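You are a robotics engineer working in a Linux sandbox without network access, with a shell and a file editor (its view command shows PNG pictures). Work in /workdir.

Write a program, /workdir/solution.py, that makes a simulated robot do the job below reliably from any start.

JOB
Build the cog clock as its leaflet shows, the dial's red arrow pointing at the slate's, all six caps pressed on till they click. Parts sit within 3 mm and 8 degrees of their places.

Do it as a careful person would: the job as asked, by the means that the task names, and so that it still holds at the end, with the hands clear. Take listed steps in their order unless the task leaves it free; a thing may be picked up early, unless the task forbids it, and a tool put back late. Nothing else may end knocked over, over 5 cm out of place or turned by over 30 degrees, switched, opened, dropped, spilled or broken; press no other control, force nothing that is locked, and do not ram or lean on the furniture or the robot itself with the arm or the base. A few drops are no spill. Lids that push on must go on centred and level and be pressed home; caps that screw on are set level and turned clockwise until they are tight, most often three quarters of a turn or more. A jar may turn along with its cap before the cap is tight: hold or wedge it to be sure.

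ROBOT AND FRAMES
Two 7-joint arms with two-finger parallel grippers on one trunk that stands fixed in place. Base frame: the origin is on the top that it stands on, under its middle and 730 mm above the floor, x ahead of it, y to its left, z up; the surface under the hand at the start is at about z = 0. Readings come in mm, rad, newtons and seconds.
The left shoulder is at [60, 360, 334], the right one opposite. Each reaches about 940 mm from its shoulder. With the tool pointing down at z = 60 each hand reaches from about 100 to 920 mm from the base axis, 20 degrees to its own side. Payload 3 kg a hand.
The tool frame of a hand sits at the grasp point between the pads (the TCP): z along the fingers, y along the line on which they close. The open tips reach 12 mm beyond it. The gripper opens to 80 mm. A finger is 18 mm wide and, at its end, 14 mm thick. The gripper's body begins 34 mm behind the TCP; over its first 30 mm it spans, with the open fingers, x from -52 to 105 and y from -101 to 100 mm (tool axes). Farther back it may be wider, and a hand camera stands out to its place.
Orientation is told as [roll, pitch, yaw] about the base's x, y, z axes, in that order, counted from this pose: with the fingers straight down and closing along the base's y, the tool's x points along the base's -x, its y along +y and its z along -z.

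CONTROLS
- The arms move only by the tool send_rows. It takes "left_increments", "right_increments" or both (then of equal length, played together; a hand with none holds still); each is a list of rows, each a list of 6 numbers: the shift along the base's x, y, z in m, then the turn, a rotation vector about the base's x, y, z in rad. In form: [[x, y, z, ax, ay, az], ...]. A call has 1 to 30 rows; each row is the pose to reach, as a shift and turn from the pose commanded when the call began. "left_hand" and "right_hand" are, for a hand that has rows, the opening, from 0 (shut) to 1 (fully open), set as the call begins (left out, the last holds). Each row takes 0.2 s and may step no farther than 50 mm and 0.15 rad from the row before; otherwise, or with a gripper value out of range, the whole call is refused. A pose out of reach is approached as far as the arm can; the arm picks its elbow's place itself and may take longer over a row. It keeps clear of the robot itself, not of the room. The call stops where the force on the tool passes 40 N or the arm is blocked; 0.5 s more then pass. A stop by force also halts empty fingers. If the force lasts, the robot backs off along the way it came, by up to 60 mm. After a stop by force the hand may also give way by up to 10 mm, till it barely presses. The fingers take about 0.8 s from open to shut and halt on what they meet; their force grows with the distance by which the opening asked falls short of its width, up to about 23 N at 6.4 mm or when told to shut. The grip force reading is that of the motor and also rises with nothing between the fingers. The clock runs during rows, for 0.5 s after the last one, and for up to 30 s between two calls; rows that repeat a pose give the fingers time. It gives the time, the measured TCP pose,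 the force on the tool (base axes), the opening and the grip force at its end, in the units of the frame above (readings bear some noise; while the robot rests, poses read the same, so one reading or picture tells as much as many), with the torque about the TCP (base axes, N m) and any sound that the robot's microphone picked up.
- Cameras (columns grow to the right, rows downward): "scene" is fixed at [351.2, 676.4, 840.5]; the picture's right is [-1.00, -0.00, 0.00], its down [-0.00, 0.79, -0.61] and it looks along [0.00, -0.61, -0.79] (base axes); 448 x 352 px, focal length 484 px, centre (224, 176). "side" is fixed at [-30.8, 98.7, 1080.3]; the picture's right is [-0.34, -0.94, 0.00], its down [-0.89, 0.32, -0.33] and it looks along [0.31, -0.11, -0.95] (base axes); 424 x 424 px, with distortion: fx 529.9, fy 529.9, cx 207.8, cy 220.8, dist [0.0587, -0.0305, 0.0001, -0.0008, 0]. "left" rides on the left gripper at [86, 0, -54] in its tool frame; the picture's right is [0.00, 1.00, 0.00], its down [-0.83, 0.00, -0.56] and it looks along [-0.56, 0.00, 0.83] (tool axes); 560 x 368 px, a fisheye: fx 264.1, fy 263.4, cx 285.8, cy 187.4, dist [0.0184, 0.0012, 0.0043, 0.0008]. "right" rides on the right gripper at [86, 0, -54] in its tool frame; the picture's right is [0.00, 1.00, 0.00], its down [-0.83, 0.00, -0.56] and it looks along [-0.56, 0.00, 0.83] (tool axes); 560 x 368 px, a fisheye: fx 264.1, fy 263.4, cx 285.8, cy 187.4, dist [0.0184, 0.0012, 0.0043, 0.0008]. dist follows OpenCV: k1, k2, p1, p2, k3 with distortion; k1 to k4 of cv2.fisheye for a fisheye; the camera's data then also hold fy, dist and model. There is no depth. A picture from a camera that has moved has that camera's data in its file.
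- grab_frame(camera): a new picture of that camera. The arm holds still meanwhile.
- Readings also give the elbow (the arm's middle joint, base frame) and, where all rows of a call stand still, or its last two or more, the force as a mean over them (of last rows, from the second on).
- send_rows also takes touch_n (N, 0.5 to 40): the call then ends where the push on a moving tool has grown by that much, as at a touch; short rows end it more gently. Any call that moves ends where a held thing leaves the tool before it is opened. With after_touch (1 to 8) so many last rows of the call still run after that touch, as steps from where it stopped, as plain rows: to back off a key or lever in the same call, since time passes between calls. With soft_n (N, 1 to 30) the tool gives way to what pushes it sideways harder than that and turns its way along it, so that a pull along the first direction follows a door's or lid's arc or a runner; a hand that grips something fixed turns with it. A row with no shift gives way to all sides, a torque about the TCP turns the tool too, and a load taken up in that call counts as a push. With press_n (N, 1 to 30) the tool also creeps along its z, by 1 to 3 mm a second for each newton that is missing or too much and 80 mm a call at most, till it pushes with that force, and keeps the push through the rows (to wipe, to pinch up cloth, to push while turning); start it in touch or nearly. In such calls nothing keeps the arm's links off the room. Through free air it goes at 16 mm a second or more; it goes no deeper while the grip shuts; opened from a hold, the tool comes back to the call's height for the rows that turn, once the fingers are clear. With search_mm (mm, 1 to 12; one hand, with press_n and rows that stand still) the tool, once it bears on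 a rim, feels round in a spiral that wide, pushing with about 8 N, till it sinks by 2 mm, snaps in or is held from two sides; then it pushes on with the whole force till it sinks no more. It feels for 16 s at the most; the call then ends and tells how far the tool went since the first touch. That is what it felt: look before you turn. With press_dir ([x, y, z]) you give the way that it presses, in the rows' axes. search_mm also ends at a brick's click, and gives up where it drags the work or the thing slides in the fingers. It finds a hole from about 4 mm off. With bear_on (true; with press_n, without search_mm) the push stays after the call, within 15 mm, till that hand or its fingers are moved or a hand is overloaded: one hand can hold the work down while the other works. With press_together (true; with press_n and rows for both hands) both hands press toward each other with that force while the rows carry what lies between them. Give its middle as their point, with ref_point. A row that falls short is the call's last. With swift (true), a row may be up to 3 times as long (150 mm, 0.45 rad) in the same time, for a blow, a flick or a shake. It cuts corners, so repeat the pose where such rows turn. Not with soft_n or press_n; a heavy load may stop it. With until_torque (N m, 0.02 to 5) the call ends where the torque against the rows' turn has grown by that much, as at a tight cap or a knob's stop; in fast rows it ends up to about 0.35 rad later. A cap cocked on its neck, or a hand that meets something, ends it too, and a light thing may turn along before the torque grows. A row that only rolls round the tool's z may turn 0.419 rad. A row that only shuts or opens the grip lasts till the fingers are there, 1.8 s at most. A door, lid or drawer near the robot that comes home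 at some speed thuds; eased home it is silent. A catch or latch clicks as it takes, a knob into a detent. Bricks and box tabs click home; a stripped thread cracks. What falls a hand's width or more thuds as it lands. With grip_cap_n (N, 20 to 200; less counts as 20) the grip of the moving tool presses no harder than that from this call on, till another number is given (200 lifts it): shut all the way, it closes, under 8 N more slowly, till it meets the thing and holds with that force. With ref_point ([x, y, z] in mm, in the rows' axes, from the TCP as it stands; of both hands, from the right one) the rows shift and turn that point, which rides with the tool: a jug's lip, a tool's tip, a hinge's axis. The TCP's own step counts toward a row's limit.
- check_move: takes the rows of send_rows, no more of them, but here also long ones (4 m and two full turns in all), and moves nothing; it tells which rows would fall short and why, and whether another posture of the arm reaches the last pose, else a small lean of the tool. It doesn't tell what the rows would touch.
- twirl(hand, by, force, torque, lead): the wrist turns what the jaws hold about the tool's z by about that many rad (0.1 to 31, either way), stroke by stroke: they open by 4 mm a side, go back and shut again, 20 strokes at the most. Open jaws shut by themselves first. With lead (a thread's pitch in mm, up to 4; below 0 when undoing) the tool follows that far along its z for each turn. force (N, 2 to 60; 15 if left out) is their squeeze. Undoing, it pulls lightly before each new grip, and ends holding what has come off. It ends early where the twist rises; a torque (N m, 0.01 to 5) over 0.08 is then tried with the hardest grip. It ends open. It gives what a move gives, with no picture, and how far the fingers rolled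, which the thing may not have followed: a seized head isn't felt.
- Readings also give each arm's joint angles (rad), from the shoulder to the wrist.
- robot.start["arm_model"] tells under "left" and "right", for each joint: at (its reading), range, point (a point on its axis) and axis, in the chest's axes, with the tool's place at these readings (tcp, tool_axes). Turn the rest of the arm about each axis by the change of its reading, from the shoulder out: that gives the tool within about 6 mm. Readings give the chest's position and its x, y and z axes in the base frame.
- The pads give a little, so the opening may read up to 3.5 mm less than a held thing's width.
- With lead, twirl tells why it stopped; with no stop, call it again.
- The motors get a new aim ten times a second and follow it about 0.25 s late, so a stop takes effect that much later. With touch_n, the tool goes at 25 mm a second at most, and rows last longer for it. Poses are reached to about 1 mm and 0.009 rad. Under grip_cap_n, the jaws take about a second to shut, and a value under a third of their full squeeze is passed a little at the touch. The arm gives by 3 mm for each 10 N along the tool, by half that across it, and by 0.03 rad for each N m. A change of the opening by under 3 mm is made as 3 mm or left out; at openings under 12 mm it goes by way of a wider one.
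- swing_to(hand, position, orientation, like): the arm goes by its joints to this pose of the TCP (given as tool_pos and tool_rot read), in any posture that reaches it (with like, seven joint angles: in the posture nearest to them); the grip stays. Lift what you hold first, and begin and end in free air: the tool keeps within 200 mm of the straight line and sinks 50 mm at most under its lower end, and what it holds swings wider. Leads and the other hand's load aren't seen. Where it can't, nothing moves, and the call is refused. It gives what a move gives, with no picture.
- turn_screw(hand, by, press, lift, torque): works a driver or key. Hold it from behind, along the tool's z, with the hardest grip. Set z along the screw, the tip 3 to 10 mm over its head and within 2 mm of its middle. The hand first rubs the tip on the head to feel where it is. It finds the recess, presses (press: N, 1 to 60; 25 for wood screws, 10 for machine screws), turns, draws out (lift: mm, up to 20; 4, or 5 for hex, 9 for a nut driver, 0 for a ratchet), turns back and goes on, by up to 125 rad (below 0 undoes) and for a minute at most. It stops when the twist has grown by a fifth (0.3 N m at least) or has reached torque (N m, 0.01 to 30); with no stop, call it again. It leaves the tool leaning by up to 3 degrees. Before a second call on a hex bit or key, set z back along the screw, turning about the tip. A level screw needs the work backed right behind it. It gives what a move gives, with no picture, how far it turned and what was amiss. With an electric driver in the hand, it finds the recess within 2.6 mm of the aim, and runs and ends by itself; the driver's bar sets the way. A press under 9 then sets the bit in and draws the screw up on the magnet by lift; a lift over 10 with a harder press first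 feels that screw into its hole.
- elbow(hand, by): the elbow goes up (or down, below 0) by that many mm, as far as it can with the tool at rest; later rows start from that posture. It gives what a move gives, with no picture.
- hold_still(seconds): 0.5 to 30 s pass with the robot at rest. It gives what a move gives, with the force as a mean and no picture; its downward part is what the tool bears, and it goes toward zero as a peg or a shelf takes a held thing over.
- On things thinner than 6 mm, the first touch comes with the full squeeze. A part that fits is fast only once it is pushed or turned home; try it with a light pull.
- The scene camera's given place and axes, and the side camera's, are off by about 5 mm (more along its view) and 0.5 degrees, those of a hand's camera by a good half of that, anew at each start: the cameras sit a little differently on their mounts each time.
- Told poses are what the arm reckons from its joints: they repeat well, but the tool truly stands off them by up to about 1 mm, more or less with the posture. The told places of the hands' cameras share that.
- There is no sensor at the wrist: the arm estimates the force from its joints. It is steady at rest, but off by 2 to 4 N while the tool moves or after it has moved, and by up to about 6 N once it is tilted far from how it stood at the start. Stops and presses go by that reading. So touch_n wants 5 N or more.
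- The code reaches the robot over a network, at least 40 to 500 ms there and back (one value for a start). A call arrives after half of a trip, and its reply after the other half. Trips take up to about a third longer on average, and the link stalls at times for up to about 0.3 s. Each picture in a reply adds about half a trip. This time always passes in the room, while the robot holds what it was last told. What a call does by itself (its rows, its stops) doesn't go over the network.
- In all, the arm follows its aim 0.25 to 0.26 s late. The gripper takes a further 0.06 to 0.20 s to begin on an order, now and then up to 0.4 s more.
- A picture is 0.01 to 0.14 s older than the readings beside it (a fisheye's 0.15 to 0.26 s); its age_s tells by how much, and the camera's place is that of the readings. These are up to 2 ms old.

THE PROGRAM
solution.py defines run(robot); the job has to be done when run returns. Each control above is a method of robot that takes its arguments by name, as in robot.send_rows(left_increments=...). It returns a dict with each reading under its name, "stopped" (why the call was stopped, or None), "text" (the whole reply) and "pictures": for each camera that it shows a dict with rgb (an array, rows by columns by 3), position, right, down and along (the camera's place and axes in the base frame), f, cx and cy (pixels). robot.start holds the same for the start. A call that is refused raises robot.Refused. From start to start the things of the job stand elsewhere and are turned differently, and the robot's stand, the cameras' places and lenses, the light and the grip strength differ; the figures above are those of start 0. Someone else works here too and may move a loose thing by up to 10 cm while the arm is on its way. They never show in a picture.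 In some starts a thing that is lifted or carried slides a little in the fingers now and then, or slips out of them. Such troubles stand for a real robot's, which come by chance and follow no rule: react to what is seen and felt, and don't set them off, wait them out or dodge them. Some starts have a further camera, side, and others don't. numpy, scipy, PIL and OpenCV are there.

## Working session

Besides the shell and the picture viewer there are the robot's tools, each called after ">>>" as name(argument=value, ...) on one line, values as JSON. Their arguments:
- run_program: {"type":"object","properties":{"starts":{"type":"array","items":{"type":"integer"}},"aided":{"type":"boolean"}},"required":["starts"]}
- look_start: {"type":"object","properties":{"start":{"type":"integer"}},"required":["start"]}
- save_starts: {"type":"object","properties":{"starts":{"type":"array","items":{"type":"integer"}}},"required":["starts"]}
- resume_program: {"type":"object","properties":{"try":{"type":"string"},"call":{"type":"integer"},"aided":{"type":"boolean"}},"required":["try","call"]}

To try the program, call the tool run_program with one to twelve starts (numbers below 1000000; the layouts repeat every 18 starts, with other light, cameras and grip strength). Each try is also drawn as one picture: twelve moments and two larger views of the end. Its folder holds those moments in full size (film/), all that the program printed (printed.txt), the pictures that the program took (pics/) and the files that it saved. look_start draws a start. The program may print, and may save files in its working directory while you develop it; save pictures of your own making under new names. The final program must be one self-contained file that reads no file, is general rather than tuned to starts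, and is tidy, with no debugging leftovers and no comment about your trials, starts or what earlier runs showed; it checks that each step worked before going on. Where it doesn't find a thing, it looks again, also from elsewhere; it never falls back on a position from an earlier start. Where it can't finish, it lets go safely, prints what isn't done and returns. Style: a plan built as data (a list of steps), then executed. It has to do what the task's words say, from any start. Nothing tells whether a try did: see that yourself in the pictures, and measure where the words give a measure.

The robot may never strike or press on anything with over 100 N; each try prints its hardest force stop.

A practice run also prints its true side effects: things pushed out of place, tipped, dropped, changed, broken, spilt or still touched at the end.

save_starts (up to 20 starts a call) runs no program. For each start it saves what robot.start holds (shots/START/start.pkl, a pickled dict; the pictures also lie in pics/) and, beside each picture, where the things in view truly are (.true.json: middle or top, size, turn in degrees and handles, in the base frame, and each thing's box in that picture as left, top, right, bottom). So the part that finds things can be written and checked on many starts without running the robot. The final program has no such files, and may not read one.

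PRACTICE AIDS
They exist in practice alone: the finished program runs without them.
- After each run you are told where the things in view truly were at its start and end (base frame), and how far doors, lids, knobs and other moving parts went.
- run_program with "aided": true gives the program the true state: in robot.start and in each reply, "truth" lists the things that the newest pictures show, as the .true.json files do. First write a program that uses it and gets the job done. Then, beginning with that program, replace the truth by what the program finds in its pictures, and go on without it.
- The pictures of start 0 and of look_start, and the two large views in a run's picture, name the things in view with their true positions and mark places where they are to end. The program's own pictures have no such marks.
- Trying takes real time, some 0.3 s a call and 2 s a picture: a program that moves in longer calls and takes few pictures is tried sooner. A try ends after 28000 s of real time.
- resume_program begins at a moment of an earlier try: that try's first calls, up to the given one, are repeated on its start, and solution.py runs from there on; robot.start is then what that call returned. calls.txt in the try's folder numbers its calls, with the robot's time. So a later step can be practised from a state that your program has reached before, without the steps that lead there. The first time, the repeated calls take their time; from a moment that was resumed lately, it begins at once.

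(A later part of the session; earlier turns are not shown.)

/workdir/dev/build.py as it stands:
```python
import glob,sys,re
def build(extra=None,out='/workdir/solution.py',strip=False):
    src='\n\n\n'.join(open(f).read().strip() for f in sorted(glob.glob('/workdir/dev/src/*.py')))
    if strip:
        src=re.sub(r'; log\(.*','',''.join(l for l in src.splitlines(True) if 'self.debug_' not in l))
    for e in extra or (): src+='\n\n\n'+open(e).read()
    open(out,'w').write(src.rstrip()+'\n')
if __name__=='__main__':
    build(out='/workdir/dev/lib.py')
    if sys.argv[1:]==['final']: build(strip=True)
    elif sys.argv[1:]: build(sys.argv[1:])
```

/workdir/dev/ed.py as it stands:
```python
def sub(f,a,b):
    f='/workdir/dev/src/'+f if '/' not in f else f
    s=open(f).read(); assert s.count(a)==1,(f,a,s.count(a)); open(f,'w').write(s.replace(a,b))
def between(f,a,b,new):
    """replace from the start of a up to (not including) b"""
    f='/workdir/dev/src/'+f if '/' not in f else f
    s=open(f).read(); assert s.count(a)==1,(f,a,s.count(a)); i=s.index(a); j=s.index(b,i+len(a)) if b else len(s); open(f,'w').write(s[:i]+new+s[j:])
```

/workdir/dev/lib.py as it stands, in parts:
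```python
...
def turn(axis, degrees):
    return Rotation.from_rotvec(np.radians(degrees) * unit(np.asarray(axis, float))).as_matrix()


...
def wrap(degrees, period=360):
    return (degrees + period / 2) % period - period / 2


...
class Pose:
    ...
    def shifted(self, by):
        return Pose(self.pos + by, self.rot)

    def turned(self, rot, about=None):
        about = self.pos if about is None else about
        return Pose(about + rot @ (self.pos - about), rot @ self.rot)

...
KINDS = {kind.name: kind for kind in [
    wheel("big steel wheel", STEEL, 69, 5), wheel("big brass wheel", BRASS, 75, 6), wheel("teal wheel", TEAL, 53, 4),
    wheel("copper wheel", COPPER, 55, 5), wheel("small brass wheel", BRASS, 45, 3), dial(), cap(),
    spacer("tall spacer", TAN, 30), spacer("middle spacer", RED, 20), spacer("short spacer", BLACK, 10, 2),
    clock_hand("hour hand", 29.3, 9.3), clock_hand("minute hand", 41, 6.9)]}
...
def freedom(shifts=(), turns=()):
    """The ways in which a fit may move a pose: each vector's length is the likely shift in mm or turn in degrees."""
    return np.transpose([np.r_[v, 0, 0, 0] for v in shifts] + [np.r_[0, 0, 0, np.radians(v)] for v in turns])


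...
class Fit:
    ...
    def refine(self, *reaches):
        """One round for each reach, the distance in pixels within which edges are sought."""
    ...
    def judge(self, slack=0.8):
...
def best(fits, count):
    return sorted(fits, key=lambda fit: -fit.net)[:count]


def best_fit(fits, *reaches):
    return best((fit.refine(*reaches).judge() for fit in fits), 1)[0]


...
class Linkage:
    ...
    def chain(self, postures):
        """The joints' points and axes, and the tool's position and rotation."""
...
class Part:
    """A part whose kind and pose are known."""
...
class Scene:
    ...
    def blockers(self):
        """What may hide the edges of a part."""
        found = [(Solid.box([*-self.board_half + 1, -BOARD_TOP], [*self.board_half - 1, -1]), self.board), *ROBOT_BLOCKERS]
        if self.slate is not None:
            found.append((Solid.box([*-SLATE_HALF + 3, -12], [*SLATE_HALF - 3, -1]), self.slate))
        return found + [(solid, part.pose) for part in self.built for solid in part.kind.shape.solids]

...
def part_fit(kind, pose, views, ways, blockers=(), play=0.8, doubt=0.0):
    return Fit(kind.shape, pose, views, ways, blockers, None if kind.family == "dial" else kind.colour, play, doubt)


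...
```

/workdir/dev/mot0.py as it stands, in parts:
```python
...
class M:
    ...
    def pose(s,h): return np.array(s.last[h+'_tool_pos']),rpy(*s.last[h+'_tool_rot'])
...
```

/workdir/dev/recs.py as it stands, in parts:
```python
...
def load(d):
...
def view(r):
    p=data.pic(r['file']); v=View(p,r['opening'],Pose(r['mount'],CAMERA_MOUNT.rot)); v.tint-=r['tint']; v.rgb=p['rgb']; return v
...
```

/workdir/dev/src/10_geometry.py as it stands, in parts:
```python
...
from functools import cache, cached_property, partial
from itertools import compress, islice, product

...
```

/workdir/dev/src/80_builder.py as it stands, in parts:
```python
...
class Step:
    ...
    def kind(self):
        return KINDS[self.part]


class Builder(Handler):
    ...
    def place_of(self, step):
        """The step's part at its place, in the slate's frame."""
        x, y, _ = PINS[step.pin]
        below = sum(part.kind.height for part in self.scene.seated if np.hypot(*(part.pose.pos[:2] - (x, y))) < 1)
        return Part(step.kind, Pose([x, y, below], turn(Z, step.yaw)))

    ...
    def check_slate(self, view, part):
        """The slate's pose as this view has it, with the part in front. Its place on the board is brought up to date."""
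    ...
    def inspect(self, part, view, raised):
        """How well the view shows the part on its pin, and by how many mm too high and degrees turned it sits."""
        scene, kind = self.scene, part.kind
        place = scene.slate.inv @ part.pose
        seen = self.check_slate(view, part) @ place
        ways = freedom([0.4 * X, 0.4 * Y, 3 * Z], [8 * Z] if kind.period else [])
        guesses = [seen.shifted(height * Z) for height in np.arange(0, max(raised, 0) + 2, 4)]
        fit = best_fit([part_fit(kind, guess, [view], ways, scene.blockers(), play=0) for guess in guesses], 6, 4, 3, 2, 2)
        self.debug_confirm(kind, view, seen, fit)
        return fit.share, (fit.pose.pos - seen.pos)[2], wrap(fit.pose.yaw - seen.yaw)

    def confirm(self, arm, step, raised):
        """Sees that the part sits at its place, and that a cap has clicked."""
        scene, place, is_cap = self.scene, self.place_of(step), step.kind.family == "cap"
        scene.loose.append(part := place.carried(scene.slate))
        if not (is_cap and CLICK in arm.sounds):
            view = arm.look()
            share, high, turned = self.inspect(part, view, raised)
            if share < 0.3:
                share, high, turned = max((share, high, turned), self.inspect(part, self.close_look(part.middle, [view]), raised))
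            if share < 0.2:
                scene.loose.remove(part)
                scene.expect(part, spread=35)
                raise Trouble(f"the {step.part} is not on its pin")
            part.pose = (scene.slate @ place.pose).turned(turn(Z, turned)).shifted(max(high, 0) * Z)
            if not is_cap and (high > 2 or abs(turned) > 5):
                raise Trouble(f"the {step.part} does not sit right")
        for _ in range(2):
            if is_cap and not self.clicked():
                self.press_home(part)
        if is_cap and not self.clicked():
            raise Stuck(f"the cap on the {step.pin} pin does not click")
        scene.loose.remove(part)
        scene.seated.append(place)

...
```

```bash
cd /workdir && cat > /tmp/e.py <<'EOF'
from ed import *
between('80_builder.py','''        scene, kind = self.scene, part.kind
        place = scene.slate.inv''','''        self.debug_confirm''','''        scene, kind = self.scene, replace(part.kind, colour=replace(part.kind.colour, margin=0.3))
        place = scene.slate.inv @ part.pose
        seen = self.check_slate(view, part) @ place
        ways = freedom([0.4 * X, 0.4 * Y, 3 * Z], [8 * Z] if kind.period else [])
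        guesses = [part_fit(kind, seen.turned(turn(Z, yaw)).shifted(height * Z), [view], ways, scene.blockers(), play=0).judge(2.5)
                   for yaw, height in product(np.arange(0, kind.period or 1, 12), np.arange(0, max(raised, 0) + 2, 4))]
        fit = best_fit(guesses[:1] + best(guesses[1:], 3), 6, 4, 3, 2, 2)
''')
sub('80_builder.py','wrap(fit.pose.yaw - seen.yaw)','wrap(fit.pose.yaw - seen.yaw, kind.period or 360)')
sub('80_builder.py','''            if share < 0.3:
                share, high''','''            if share < 0.35 or high > 2 or abs(turned) > 5:
                share, high''')
sub('80_builder.py','if share < 0.2:\n                scene.loose.remove','if share < 0.24:\n                scene.loose.remove')
EOF
PYTHONPATH=/workdir/dev python /tmp/e.py && python dev/build.py dev/dbg.py && cd dev && cat > t_conf.py <<'EOF'
from recs import *
class C(B):
    def debug_confirm(s,*a): pass
    def debug_slate(s,*a): pass
def job(d):
    R=load(d); out=[]; prev=None
    for r in R:
        if r['what']!='confirm': continue
        st=r['step']; k=st.kind; b=C(r); part=Part(k,r['slate']@b.place_of(st).pose); sh,hi,tu=b.inspect(part,view(r),0); ab=wr=0
        if prev:
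            b2=C(r); b2.scene.slate=prev['slate']
            try: ab=b2.inspect(Part(k,prev['slate']@b.place_of(st).pose),view(prev),0)[0]
            except Trouble: pass
        if k.period==360: wr=C(r).inspect(Part(k,part.pose.turned(turn(Z,50))),view(r),0)[2]+50
        out.append((st.part,sh,ab,hi,tu,wr))
        nxt=[q for q in R if q['what']=='confirm' and q['pic']>r['pic']]
        if not nxt or nxt[0]['step']!=st: prev=r
    return out
if __name__=='__main__':
    from multiprocessing import Pool
    O=sum(Pool(2).map(job,sorted(glob.glob('/workdir/runs/029_*')+glob.glob('/workdir/runs/027_start1')+glob.glob('/workdir/runs/026_start*2'))),[])
    np.set_printoptions(precision=2,suppress=True)
    for k in KINDS:
        a=np.array([o[1:] for o in O if o[0]==k])
        if len(a): print(k,len(a),'min',a.min(0),'max',a.max(0))
EOF
timeout 560 python t_conf.py
```

```text
big steel wheel 7 min [ 0.58  0.   -1.13 -2.33  0.  ] max [ 0.67  0.   -0.02  0.65  0.  ]
big brass wheel 7 min [ 0.54  0.   -0.83 -0.49  0.  ] max [ 0.67  0.06 -0.42  0.51  0.  ]
teal wheel 7 min [ 0.64  0.05 -0.88 -0.3   0.  ] max [0.75 0.07 0.21 0.78 0.  ]
copper wheel 9 min [ 0.46  0.   -1.17 -0.17  0.  ] max [0.74 0.1  0.19 1.41 0.  ]
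small brass wheel 7 min [ 0.53  0.   -0.84 -1.66  0.  ] max [ 0.61  0.12 -0.    0.97  0.  ]
dial 7 min [ 0.68  0.11 -0.55 -1.48 -0.79] max [ 0.77  0.18  0.02 11.56  2.57]
cap 42 min [0.54 0.   0.55 0.   0.  ] max [0.85 0.56 2.7  0.   0.  ]
tall spacer 7 min [ 0.62  0.   -0.48  0.    0.  ] max [0.74 0.12 0.9  0.   0.  ]
middle spacer 7 min [ 0.68  0.   -1.12  0.    0.  ] max [0.75 0.11 0.67 0.   0.  ]
short spacer 14 min [ 0.35  0.   -1.25  0.    0.  ] max [0.57 0.18 0.77 0.   0.  ]
hour hand 11 min [ 0.37  0.1  -1.73 -1.94 -1.86] max [ 0.66  0.15 -0.54  2.58  2.4 ]
minute hand 11 min [ 0.41  0.2  -1.8  -1.2  -1.08] max [ 0.6   0.24 -0.13  2.36  2.17]
```

```bash
cd /workdir/dev && cat > /tmp/t.py <<'EOF'
import sys; sys.path.insert(0,'/workdir/dev')
from t_conf import *
def job2(d):
    R=[r for r in load(d) if r['what']=='confirm']; out=[]
    for p,r in zip(R,R[1:]):
        st=r['step']; k=st.kind
        if k.name=='dial':
            b=C(r); part=Part(k,r['slate']@b.place_of(st).pose); v=view(r); seen=b.check_slate(v,part)@b.place_of(st).pose
            F=[part_fit(k,seen.turned(turn(Z,y)),[v],freedom([0.4*X,0.4*Y,3*Z],[8*Z]),b.scene.blockers(),play=0).refine(6,4,3,2,2).judge() for y in(0,12,-12,24,90)]
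            out.append(f"{d[-9:]} p{r['pic']} dial "+' '.join(f"{wrap(f.pose.yaw-seen.yaw):.0f}:{f.net:.0f}" for f in F))
        if k.name=='cap':
            b=C(r); b.scene.slate=p['slate']
            try: a=b.inspect(Part(k,p['slate']@b.place_of(st).pose),view(p),0)
            except Trouble: continue
            if a[0]>0.22: out.append(f"{d[-9:]} p{p['pic']} {p['step'].part} {p['step'].pin} -> cap {st.pin} {np.round(a,2)}")
    return '\n'.join(out)
from multiprocessing import Pool
for t in Pool(2).map(job2,sorted(glob.glob('/workdir/runs/029_*')+glob.glob('/workdir/runs/027_start1')+glob.glob('/workdir/runs/026_start*2'))): print(t)
EOF
timeout 500 python /tmp/t.py
```

```text
6_start12 p61 small brass wheel upper right -> cap lower right [ 0.41 -0.88  0.  ]
6_start12 p100 dial -1:412 -1:409 -1:412 23:362 90:358
6_start12 p108 minute hand centre -> cap centre [0.29 1.55 0.  ]
26_start2 p70 small brass wheel upper right -> cap lower right [ 0.56 -0.83  0.  ]
26_start2 p111 dial 0:353 12:358 -10:344 20:347 89:315
26_start2 p121 minute hand centre -> cap centre [0.36 2.65 0.  ]
27_start1 p53 small brass wheel upper right -> cap lower right [ 0.3  -2.13  0.  ]
27_start1 p86 dial 2:335 3:347 1:336 26:311 87:306
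27_start1 p98 minute hand centre -> cap centre [0.29 1.67 0.  ]
29_start0 p76 small brass wheel upper right -> cap lower right [ 0.45 -1.51  0.  ]
29_start0 p112 dial 2:324 3:324 2:329 22:274 93:282
29_start0 p123 minute hand centre -> cap centre [0.32 2.78 0.  ]
9_start10 p81 small brass wheel upper right -> cap lower right [ 0.49 -0.96  0.  ]
9_start10 p119 dial 0:323 1:316 -0:328 24:275 91:273
9_start10 p130 minute hand centre -> cap centre [0.35 0.94 0.  ]
29_start5 p66 small brass wheel upper right -> cap lower right [ 0.31 -0.1   0.  ]
29_start5 p76 cap upper left -> cap left [ 0.41 -0.88  0.  ]
29_start5 p107 dial -1:427 -0:434 -1:428 24:381 89:372
29_start5 p114 minute hand centre -> cap centre [0.41 1.69 0.  ]
29_start9 p73 small brass wheel upper right -> cap lower right [ 0.4  -5.81  0.  ]
29_start9 p102 cap right -> cap upper right [ 0.41 -1.67  0.  ]
29_start9 p121 dial 0:377 0:373 -0:376 20:341 90:327
```

```bash
cd /workdir && cat > /tmp/e.py <<'EOF'
from ed import *
between('80_builder.py','''        guesses = [part_fit(kind, seen.turned(turn(Z, yaw))''','''        self.debug_confirm''','''        straight, *turned = ([part_fit(kind, seen.turned(turn(Z, yaw)).shifted(height * Z), [view], ways, scene.blockers(), play=0)
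                              for height in np.arange(0, max(raised, 0) + 2, 4)] for yaw in np.arange(0, kind.period or 1, 12))
        fit = best_fit(straight, 6, 4, 3, 2, 2)
        for guess in best((guess.judge(2.5) for guess in chain(*turned)), 3):
            if guess.refine(6, 4, 3, 2, 2).judge().net > fit.net + 15:
                fit = guess
''')
sub('10_geometry.py','import compress','import chain, compress')
EOF
PYTHONPATH=/workdir/dev python /tmp/e.py && python dev/build.py dev/dbg.py && cd dev && timeout 560 python t_conf.py | tail -7
```

```text
dial 7 min [ 0.68  0.11 -0.55 -1.05 -0.79] max [ 0.77  0.18 -0.01  2.38 49.06]
cap 42 min [0.54 0.   0.55 0.   0.  ] max [0.85 0.56 2.7  0.   0.  ]
tall spacer 7 min [ 0.62  0.   -0.48  0.    0.  ] max [0.74 0.12 0.9  0.   0.  ]
middle spacer 7 min [ 0.68  0.   -1.12  0.    0.  ] max [0.75 0.11 0.67 0.   0.  ]
short spacer 14 min [ 0.35  0.   -1.25  0.    0.  ] max [0.57 0.18 0.77 0.   0.  ]
hour hand 11 min [ 0.37  0.07 -1.35 -1.92 -1.93] max [ 0.66  0.15 -0.25  2.36  2.4 ]
minute hand 11 min [ 0.41  0.18 -1.8  -1.2  -1.08] max [ 0.6   0.25 -0.13  2.36  2.17]
```

>>> run_program(starts=[6,7,8,13], aided=true)

```text
start 6: the program ran to its end; ended at 1599 s after 939 calls; force stops 0; side effects: none; picture: runs/030_start6/film.png
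truly, at the start (base frame, mm): slate plaque middle [412.0, -117.0, 52.0], turned 1.0 degrees; big brass wheel middle [532.0, 219.0, 15.0], turned 61.0 degrees; copper wheel middle [370.0, 199.0, 18.0], turned 90.0 degrees; short spacer middle [208.0, 203.0, 17.0], turned 22.0 degrees; big steel wheel middle [522.0, -458.0, 18.0], turned -172.0 degrees; teal wheel middle [435.0, -327.0, 18.0], turned 56.0 degrees; short spacer middle [245.0, 206.0, 17.0], turned -75.0 degrees; small brass wheel middle [378.0, 127.0, 18.0], turned -129.0 degrees; middle spacer middle [159.0, 203.0, 10.0], turned -124.0 degrees; tall spacer middle [297.0, 216.0, 27.0], turned -49.0 degrees; clock dial middle [332.0, -411.0, 18.0], turned 82.0 degrees; hour hand middle [189.0, -242.0, 17.0], turned 147.0 degrees; minute hand middle [213.0, -149.0, 17.0], turned 66.0 degrees; pearl cap middle [147.0, 121.0, 6.0], turned 64.0 degrees; pearl cap middle [58.0, -203.0, 6.0], turned -124.0 degrees; pearl cap middle [181.0, 85.0, 6.0], turned -101.0 degrees
truly, at the end (base frame, mm): slate plaque middle [411.0, -116.0, 52.0], turned 1.0 degrees; big brass wheel middle [346.0, -87.0, 30.0], turned 60.0 degrees; copper wheel middle [335.0, -142.0, 40.0], turned 73.0 degrees; short spacer middle [489.0, -98.0, 29.0], turned 9.0 degrees; big steel wheel middle [473.0, -149.0, 30.0], turned -145.0 degrees; teal wheel middle [488.0, -98.0, 40.0], turned -179.0 degrees; short spacer middle [335.0, -142.0, 29.0], turned -162.0 degrees; small brass wheel middle [460.0, -64.0, 50.0], turned 2.0 degrees; middle spacer middle [460.0, -63.0, 34.0], turned -53.0 degrees; tall spacer middle [411.0, -116.0, 39.0], turned -43.0 degrees; clock dial middle [411.0, -117.0, 60.0], turned 2.0 degrees; hour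 hand middle [401.0, -111.0, 71.0], turned 59.0 degrees; minute hand middle [425.0, -108.0, 80.0], turned -59.0 degrees; pearl cap middle [473.0, -149.0, 42.0], turned -26.0 degrees; pearl cap middle [335.0, -142.0, 52.0], turned -99.0 degrees; pearl cap middle [411.0, -116.0, 91.0], turned -94.0 degrees
The clock is built.

start 7: the program ran to its end; ended at 1086 s after 766 calls; force stops 0; side effects: none; picture: runs/030_start7/film.png
truly, at the start (base frame, mm): slate plaque middle [357.0, -22.0, 52.0], turned -91.0 degrees; big brass wheel middle [447.0, 286.0, 18.0], turned -91.0 degrees; copper wheel middle [454.0, 201.0, 18.0], turned 1.0 degrees; short spacer middle [197.0, 111.0, 17.0], turned -155.0 degrees; big steel wheel middle [543.0, -353.0, 6.0], turned -142.0 degrees; teal wheel middle [406.0, -221.0, 18.0], turned -54.0 degrees; short spacer middle [246.0, 114.0, 17.0], turned 174.0 degrees; small brass wheel middle [355.0, 196.0, 18.0], turned 172.0 degrees; middle spacer middle [271.0, 232.0, 22.0], turned 128.0 degrees; tall spacer middle [324.0, 373.0, 8.0], turned -12.0 degrees; clock dial middle [322.0, -314.0, 18.0], turned -91.0 degrees; hour hand middle [238.0, -312.0, 17.0], turned 123.0 degrees; minute hand middle [237.0, 22.0, 17.0], turned 136.0 degrees; pearl cap middle [160.0, 255.0, 6.0], turned 13.0 degrees; pearl cap middle [183.0, -157.0, 18.0], turned 57.0 degrees; pearl cap middle [217.0, 214.0, 18.0], turned 84.0 degrees
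truly, at the end (base frame, mm): slate plaque middle [356.0, -23.0, 52.0], turned -91.0 degrees; big brass wheel middle [387.0, 40.0, 30.0], turned -91.0 degrees; copper wheel middle [454.0, 201.0, 18.0], turned 1.0 degrees; short spacer middle [372.0, -102.0, 29.0], turned -170.0 degrees; big steel wheel middle [322.0, -84.0, 30.0], turned -164.0 degrees; teal wheel middle [370.0, -230.0, 18.0], turned -60.0 degrees; short spacer middle [333.0, 53.0, 29.0], turned 98.0 degrees; small brass wheel middle [354.0, 196.0, 18.0], turned 172.0 degrees; middle spacer middle [408.0, -74.0, 34.0], turned 129.0 degrees; tall spacer middle [356.0, -23.0, 39.0], turned 25.0 degrees; clock dial middle [322.0, -314.0, 18.0], turned -91.0 degrees; hour hand middle [238.0, -312.0, 17.0], turned 123.0 degrees; minute hand middle [237.0, 22.0, 17.0], turned 136.0 degrees; pearl cap middle [160.0, 255.0, 6.0], turned 13.0 degrees; pearl cap middle [183.0, -158.0, 18.0], turned 57.0 degrees; pearl cap middle [217.0, 214.0, 18.0], turned 84.0 degrees
teal wheel: the teal wheel slipped out of the fingers
teal wheel: the fingers did not close on the hub of the teal wheel
teal wheel: the fingers did not close on the hub of the teal wheel
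teal wheel: the fingers did not close on the hub of the teal wheel
teal wheel: the fingers did not close on the hub of the teal wheel
teal wheel: the fingers did not close on the hub of the teal wheel
teal wheel: the fingers did not close on the hub of the teal wheel
teal wheel: the fingers did not close on the hub of the teal wheel
teal wheel: the fingers did not close on the hub of the teal wheel
teal wheel: the fingers did not close on the hub of the teal wheel
teal wheel: the fingers did not close on the hub of the teal wheel
teal wheel: the fingers did not close on the hub of the teal wheel
teal wheel: the fingers did not close on the hub of the teal wheel
teal wheel: the fingers met something on their way to the teal wheel
Stopping: the teal wheel could not be put on the right pin.
Not done: the teal wheel on the right pin.
Not done: the copper wheel on the left pin.
Not done: the small brass wheel on the upper right pin.
Not done: the cap on the lower right pin.
Not done: the cap on the upper left pin.
Not done: the cap on the left pin.
Not done: the cap on the right pin.
Not done: the cap on the upper right pin.
Not done: the dial on the centre pin.
Not done: the hour hand on the centre pin.
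Not done: the minute hand on the centre pin.
Not done: the cap on the centre pin.

start 8: the program ran to its end; ended at 1565 s after 1172 calls; force stops 0; side effects: none; picture: runs/030_start8/film.png
truly, at the start (base frame, mm): slate plaque middle [371.0, 19.0, 52.0], turned -88.0 degrees; big brass wheel middle [423.0, 360.0, 18.0], turned 165.0 degrees; copper wheel middle [380.0, 231.0, 18.0], turned -61.0 degrees; short spacer middle [166.0, 447.0, 5.0], turned 161.0 degrees; big steel wheel middle [385.0, -294.0, 18.0], turned 96.0 degrees; teal wheel middle [499.0, -206.0, 6.0], turned 81.0 degrees; short spacer middle [159.0, 272.0, 17.0], turned -40.0 degrees; small brass wheel middle [302.0, 254.0, 18.0], turned -106.0 degrees; middle spacer middle [161.0, 173.0, 22.0], turned -88.0 degrees; tall spacer middle [91.0, 203.0, 15.0], turned -8.0 degrees; clock dial middle [285.0, -242.0, 18.0], turned -90.0 degrees; hour hand middle [33.0, -218.0, 5.0], turned 47.0 degrees; minute hand middle [181.0, 72.0, 17.0], turned 127.0 degrees; pearl cap middle [37.0, 198.0, 6.0], turned 49.0 degrees; pearl cap middle [173.0, -56.0, 18.0], turned 117.0 degrees; pearl cap middle [5.0, 236.0, 6.0], turned 105.0 degrees
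truly, at the end (base frame, mm): slate plaque middle [372.0, 21.0, 52.0], turned -88.0 degrees; big brass wheel middle [400.0, 86.0, 30.0], turned 92.0 degrees; copper wheel middle [345.0, 96.0, 40.0], turned -89.0 degrees; short spacer middle [392.0, -56.0, 29.0], turned 101.0 degrees; big steel wheel middle [341.0, -42.0, 30.0], turned -16.0 degrees; teal wheel middle [392.0, -56.0, 40.0], turned 92.0 degrees; short spacer middle [345.0, 96.0, 29.0], turned -102.0 degrees; small brass wheel middle [426.0, -27.0, 50.0], turned 153.0 degrees; middle spacer middle [426.0, -27.0, 34.0], turned -56.0 degrees; tall spacer middle [372.0, 21.0, 39.0], turned -1.0 degrees; clock dial middle [372.0, 21.0, 60.0], turned -87.0 degrees; hour hand middle [378.0, 30.0, 71.0], turned -30.0 degrees; minute hand middle [381.0, 7.0, 80.0], turned -148.0 degrees; pearl cap middle [392.0, -57.0, 52.0], turned 11.0 degrees; pearl cap middle [400.0, 86.0, 42.0], turned 120.0 degrees; pearl cap middle [372.0, 21.0, 91.0], turned 122.0 degrees
short spacer: the right arm was stopped on its way
The clock is built.

start 13: the program ran to its end; ended at 1494 s after 1067 calls; force stops 0; side effects: none; picture: runs/030_start13/film.png
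truly, at the start (base frame, mm): slate plaque middle [371.0, -111.0, 52.0], turned -159.0 degrees; big brass wheel middle [510.0, 204.0, 18.0], turned 94.0 degrees; copper wheel middle [365.0, 195.0, 18.0], turned -172.0 degrees; short spacer middle [200.0, 214.0, 17.0], turned 169.0 degrees; big steel wheel middle [442.0, -364.0, 18.0], turned 86.0 degrees; teal wheel middle [409.0, -279.0, 18.0], turned 177.0 degrees; short spacer middle [99.0, 61.0, 5.0], turned 6.0 degrees; small brass wheel middle [423.0, 59.0, 18.0], turned -57.0 degrees; middle spacer middle [163.0, 96.0, 10.0], turned -59.0 degrees; tall spacer middle [257.0, 304.0, 8.0], turned -4.0 degrees; clock dial middle [335.0, -392.0, 18.0], turned -90.0 degrees; hour hand middle [146.0, -427.0, 5.0], turned 83.0 degrees; minute hand middle [263.0, -500.0, 5.0], turned 146.0 degrees; pearl cap middle [181.0, 34.0, 6.0], turned 72.0 degrees; pearl cap middle [156.0, -177.0, 6.0], turned -134.0 degrees; pearl cap middle [239.0, 175.0, 18.0], turned 159.0 degrees
truly, at the end (base frame, mm): slate plaque middle [371.0, -113.0, 52.0], turned -159.0 degrees; big brass wheel middle [441.0, -118.0, 30.0], turned 142.0 degrees; copper wheel middle [433.0, -64.0, 40.0], turned -159.0 degrees; short spacer middle [304.0, -157.0, 29.0], turned -80.0 degrees; big steel wheel middle [301.0, -104.0, 30.0], turned 129.0 degrees; teal wheel middle [304.0, -157.0, 40.0], turned -159.0 degrees; short spacer middle [433.0, -63.0, 29.0], turned 58.0 degrees; small brass wheel middle [343.0, -180.0, 50.0], turned -40.0 degrees; middle spacer middle [342.0, -180.0, 34.0], turned -82.0 degrees; tall spacer middle [371.0, -113.0, 39.0], turned 28.0 degrees; clock dial middle [371.0, -113.0, 60.0], turned -159.0 degrees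; hour hand middle [381.0, -115.0, 71.0], turned -101.0 degrees; minute hand middle [360.0, -126.0, 80.0], turned 141.0 degrees; pearl cap middle [371.0, -113.0, 91.0], turned 76.0 degrees; pearl cap middle [441.0, -118.0, 42.0], turned 29.0 degrees; pearl cap middle [433.0, -63.0, 52.0], turned 165.0 degrees
The clock is built.
```

```bash
cd /workdir && awk '/^STEP .* teal/,0' runs/030_start7/log.txt | cut -c1-200 | head -22; python dev/brief.py 030_start8,030_start6,030_start13 | cut -c1-190 | grep -v "take .* 0 None"
```

```text
STEP 327 teal wheel right t 499 cpu 34
 examine 347 p47 [406.3, -219.9, 17.0] 10 -> ('teal wheel', [406.2, -221.6, 18.0], 'e[0.2, -0.6, 0.0] tilt 0/0 ey 0.9') 2s
 take 359 teal wheel 72 ('right', 14.7, 'hub', [0.3, -0.0, 12.6], 'tilt', 12, 'yaw', -173, 'j', [0.2, 0.0, 2.7]) p48 sh0.61 d[-0.7, -0.0] 1s
  # 362 send_rows {} [371.3, -100.0, 90.3] F [1.5, -0.9, -0.1] w 0.0 the held thing left the tool 
  TROUBLE the teal wheel slipped out of the fingers
 examine 378 p50 [370.1, -102.0, 30.2] 40 -> None 14s
 stock 434 12 slate [355.2, -23.1, 24.0] -90.7
 examine 443 p61 [364.2, -229.5, 17.0] 10 -> ('teal wheel', [363.1, -225.9, 27.6], 'e[1.1, 0.1, 9.6] tilt 0/180 ey 0.9') 1s
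  TROUBLE the fingers did not close on the hub of the teal wheel
 examine 464 p64 [363.1, -225.9, 27.6] 10 -> ('teal wheel', [363.1, -226.6, 27.6], 'e[1.1, -0.6, 9.6] tilt 2/180 ey 0.9') 1s
  TROUBLE the fingers did not close on the hub of the teal wheel
 examine 489 p67 [363.1, -226.6, 27.6] 10 -> ('teal wheel', [362.8, -226.5, 27.6], 'e[0.8, -0.5, 9.6] tilt 1/180 ey 0.9') 1s
  TROUBLE the fingers did not close on the hub of the teal wheel
 examine 514 p70 [362.8, -226.5, 27.6] 10 -> ('teal wheel', [363.0, -226.4, 27.6], 'e[1.0, -0.4, 9.6] tilt 1/180 ey 0.9') 1s
  TROUBLE the fingers did not close on the hub of the teal wheel
 examine 539 p73 [363.0, -226.4, 27.6] 10 -> ('teal wheel', [362.8, -226.4, 27.6], 'e[0.8, -0.4, 9.6] tilt 2/180 ey 1.0') 1s
  TROUBLE the fingers did not close on the hub of the teal wheel
 examine 564 p76 [362.8, -226.4, 27.6] 10 -> ('teal wheel', [362.8, -226.4, 27.6], 'e[0.8, -0.4, 9.6] tilt 2/180 ey 1.0') 1s
  TROUBLE the fingers did not close on the hub of the teal wheel
 examine 585 p79 [362.8, -226.4, 27.6] 10 -> ('teal wheel', [363.1, -226.5, 27.6], 'e[1.1, -0.5, 9.6] tilt 2/180 ey 0.9') 1s
  TROUBLE the fingers did not close on the hub of the teal wheel
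 examine 610 p82 [363.1, -226.5, 27.6] 10 -> ('teal wheel', [363.0, -226.4, 27.5], 'e[1.0, -0.4, 9.5] tilt 1/180 ey 0.9') 2s
== 030_start8
[4 big steel wheel lower right]  stock 33 19 slate [370.5 20.0 24.0] -87.8
[68 big brass wheel upper left]   MOVED 80 big brass wheel [423.0 360.0 18.0] [407.0 308.0 18.0] hand passed at 63.2
 examine 83 p15 [422.4 360.4 17.0] 10 -> None 1s
 stock 128 17 slate [370.7 20.1 24.0] -87.8
[173 tall spacer centre] [212 middle spacer upper right] [262 short spacer left]  take 295 short spacer 96 None  0s
 take 307 short spacer 2813 (left 14.9 hub [-5.9 0.0 10.0] tilt 53 yaw -41 j [0.2 0.0 2.9]) p44 sh0.70 d[-0.1 0.5] 9s
 aside 313 [360.0 516.0 5.1] tilt 1
  entry 342 False nudgebrink 0 [0.0 -0.8] at [-1.0 -0.9] depth 3.0 left
[362 short spacer right] (2 checks)  # 381 swing_to {hand: right} [99.5 -71.7 219.2] F [0.7 -2.2 0.2] w 79.6 the arm was blocked
  # 381 swing off [1.7 -0.5 -0.3 2.8 -0.0 1.1 -0.0] [2.4 -0.1 0.0 2.7 -0.3 1.3 -0.2]
  NEAR POST right [362.0 342.3 204.5 110.4 35.2 14.4 50.9 45.5] -14.7 [1.7 -0.5 -0.3 2.8 -0.0 1.1 -0.0]
  TROUBLE the right arm was stopped on its way
  # 382 send_rows {} [99.5 -71.7 239.0] F [-0.5 0.1 -0.3] w 79.6 the arm was blocked (upper arm on something outside)
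  NEAR POST right [375.6 357.0 217.1 117.3 36.0 15.6 50.9 45.4] -14.7 [1.6 -0.5 -0.3 2.8 -0.0 1.1 0.0]
  NEAR POST right [296.2 274.3 149.6 79.3 28.8 8.0 50.5 45.1] -14.6 [1.7 -0.3 -0.3 2.9 0.0 0.8 -0.1]
 take 408 short spacer 40 None  0s
 take 420 short spacer 2058 (left 14.7 hub [-5.9 0.0 10.4] tilt 53 yaw 45 j [0.3 0.0 2.9]) p57 sh0.75 d[-0.0 0.2] 8s
 aside 425 [319.9 576.5 5.1] tilt 1
  confirm 466 p63 sh0.30 d[0.2 0.2 -0.2] dyaw 0.0 e[-0.5 -0.1 0.5] tilt 0/0 ey 0.0
[466 teal wheel right] [508 copper wheel left] [551 small brass wheel upper right] [598 cap lower right]   seated 633 2.1
[650 cap upper left]   seated 683 2.4
[703 cap left]   # 726 swing_to REFUSED it found no way there; nothing moved
  seated 746 2.7
[770 cap right]  take 786 cap 96 None  0s
(2 checks) take 801 cap 4212 (left 14.9 hub [-6.1 -0.0 8.7] tilt 53 yaw -47 j [0.2 0.1 2.9]) p99 sh0.76 d[-0.1 -0.4] 17s
 aside 808 [360.1 236.4 18.0] tilt 0
[857 cap upper right] [905 dial centre] [951 hour hand centre]  take 951 hour hand 88 None  0s
(16 checks) take 1000 hour hand 3870 (right 13.9 hub [-7.8 0.0 11.8] tilt 46 yaw 53 j [0.2 0.1 3.0]) p116 sh0.64 d[-0.9 0.5] 13s
 aside 1007 [361.5 -203.0 16.5] tilt 0
[1044 minute hand centre]   load 1061 p123 firm sh0.30 net-24 d[0.6 -0.2 0.0] r[0.0 0.3] e[1.1 0.9 -0.4] tilt 0/0 ey 0.7 | -20
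[1070 cap centre]  take 1092 cap 96 None  0s
(3 checks) take 1112 cap 4320 (left 14.9 hub [-2.9 0.0 11.5] tilt 40 yaw -135 j [0.1 0.0 3.0]) p127 sh0.80 d[-0.3 0.2] 15s
 aside 1122 [360.8 216.3 18.0] tilt 0
  seated 1151 1.9
END 1172 p133 t 1565 cpu 155
== 030_start6
[4 big steel wheel lower right]  stock 33 20 slate [411.9 -116.8 24.0] 1.0
 examine 47 p10 [521.4 -458.6 5.0] 10 -> (big steel wheel [521.8 -457.4 17.6] e[-0.2 0.6 -0.4] tilt 17/21 ey -1.0) 2s
[68 big brass wheel upper left]  examine 87 p15 [531.3 219.4 5.0] 10 -> (big brass wheel [531.3 219.9 14.9] e[-0.7 0.9 -0.1] tilt 14/14 ey -1.1) 3s
[114 tall spacer centre] [145 middle spacer upper right] [190 short spacer left] [236 short spacer right] [316 teal wheel right] [357 copper wheel left]   entry 396 False nudgebrink 0 [0.2 -
[405 small brass wheel upper right] [446 cap lower right] [498 cap upper left] [559 cap left]  take 574 cap 96 None  0s
 take 587 cap 4320 (right 14.8 hub [-6.4 0.0 10.8] tilt 50 yaw 35 j [0.2 0.1 2.9]) p73 sh0.89 d[-0.3 0.7] 17s
 aside 593 [391.3 -292.6 18.0] tilt 0
  seated 624 1.7
[632 cap right]  examine 647 p80 [509.4 -502.4 5.0] 10 -> None 2s
 take 661 cap 96 None  0s
 take 673 cap 2688 (right 15.2 hub [-6.4 -0.0 10.0] tilt 53 yaw 15 j [0.2 -0.2 2.8]) p83 sh0.68 d[0.1 -0.3] 14s
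 aside 678 [391.2 -312.8 18.1] tilt 1
[719 cap upper right]  examine 739 p90 [176.0 156.4 5.0] 10 -> (cap [178.8 156.6 7.4] tilt 4) 2s
  seated 759 3.1
[767 dial centre]   ELBOW right 184 [330.1 -407.9 55.6] [-0.2 0.1 -0.2 2.9 -1.9 0.1 -0.7]
[805 hour hand centre] [836 minute hand centre]   load 853 p103 firm sh0.27 net-13 d[-2.1 -0.1 -0.0] r[0.0 1.1] e[-1.2 -0.0 -1.2] tilt 0/1 ey -0.1 | -15
[862 cap centre]  take 877 cap 1 None  0s
 take 885 cap 506 (left 15.2 hub [-7.9 0.0 9.1] tilt 30 yaw -5 j [0.2 0.1 2.8]) p107 sh0.75 d[-0.3 0.3] 6s
 aside 890 [331.1 107.3 18.0] tilt 0
END 939 p112 t 1599 cpu 119
== 030_start13
[4 big steel wheel lower right]  stock 33 19 slate [369.7 -111.5 24.0] -159.1
[66 big brass wheel upper left]   ELBOW left 161 [440.8 -117.3 84.9] [0.1 0.8 0.9 1.9 -0.9 0.8 -2.7]
  entry 102 False nudgebrink 0 [0.0 -0.2] at [-0.6 -0.6] depth 2.6 left
[112 tall spacer centre]  examine 127 p21 [256.7 305.2 5.0] 10 -> (tall spacer [256.9 302.7 8.0] e[-0.2 -1.3 -0.0] tilt 90/90 ey 0.0) 1s
 aside 152 [326.6 50.2 28.6] tilt 164
[187 middle spacer upper right] [225 short spacer left]   entry 271 False nudgebrink 0 [0.2 -0.1] at [-0.9 -0.3] depth 3.0 left
[282 short spacer right] [328 teal wheel right] [370 copper wheel left]   entry 406 False nudgebrink 0 [-0.1 0.1] at [-0.7 0.5] depth 3.2 left
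[415 small brass wheel upper right] [453 cap lower right]   seated 503 1.5
[519 cap upper left]  examine 544 p67 [148.7 -183.0 5.0] 10 -> (cap [155.3 -177.9 6.0] e[-0.6 -0.9 0.0] tilt 180/180 ey 0.0) 2s
 take 561 cap 3167 (right 14.8 hub [-6.1 0.0 13.6] tilt 46 yaw 43 j [0.3 0.1 2.7]) p68 sh0.80 d[-0.5 -0.4] 13s
 aside 568 [406.0 -270.3 20.9] tilt 101
 examine 583 p70 [406.0 -270.3 20.9] 12 -> (cap [397.1 -273.0 20.0] e[-0.9 -1.0 -0.0] tilt 90/90 ey 0.0) 2s
 aside 600 [406.5 -269.9 20.0] tilt 17
[647 cap left] [703 cap right]   seated 753 1.5
[761 cap upper right]  take 776 cap 96 None  0s
 take 788 cap 2952 (right 15.2 hub [-5.3 -0.0 10.2] tilt 53 yaw 8 j [0.2 0.0 2.8]) p90 sh0.66 d[-0.1 -0.0] 14s
 aside 795 [347.0 -550.2 6.1] tilt 1
[832 dial centre] [872 hour hand centre]  take 901 hour hand 88 None  0s
 take 914 hour hand 3039 (right 13.7 hub [-7.5 -0.0 12.0] tilt 53 yaw -62 j [0.2 0.0 2.9]) p105 sh0.67 d[-0.2 -0.0] 9s
 aside 921 [386.1 -310.3 16.8] tilt 1
  load 950 p109 firm sh0.28 net-23 d[-0.6 -0.1 0.0] r[0.0 1.1] e[-0.5 -1.0 0.2] tilt 0/0 ey -0.5 | -11
[959 minute hand centre]   load 972 p112 firm sh0.29 net-3 d[-1.6 0.1 -0.1] r[0.0 -0.4] e[-0.1 -1.4 -0.2] tilt 0/0 ey 0.2 | -19
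 take 1013 cap 445 (left 14.8 hub [-7.9 -0.0 8.4] tilt 30 yaw 1 j [0.3 0.1 2.6]) p116 sh0.81 d[0.5 0.2] 6s
 aside 1018 [326.0 110.0 18.0] tilt 0
END 1067 p121 t 1494 cpu 135
```

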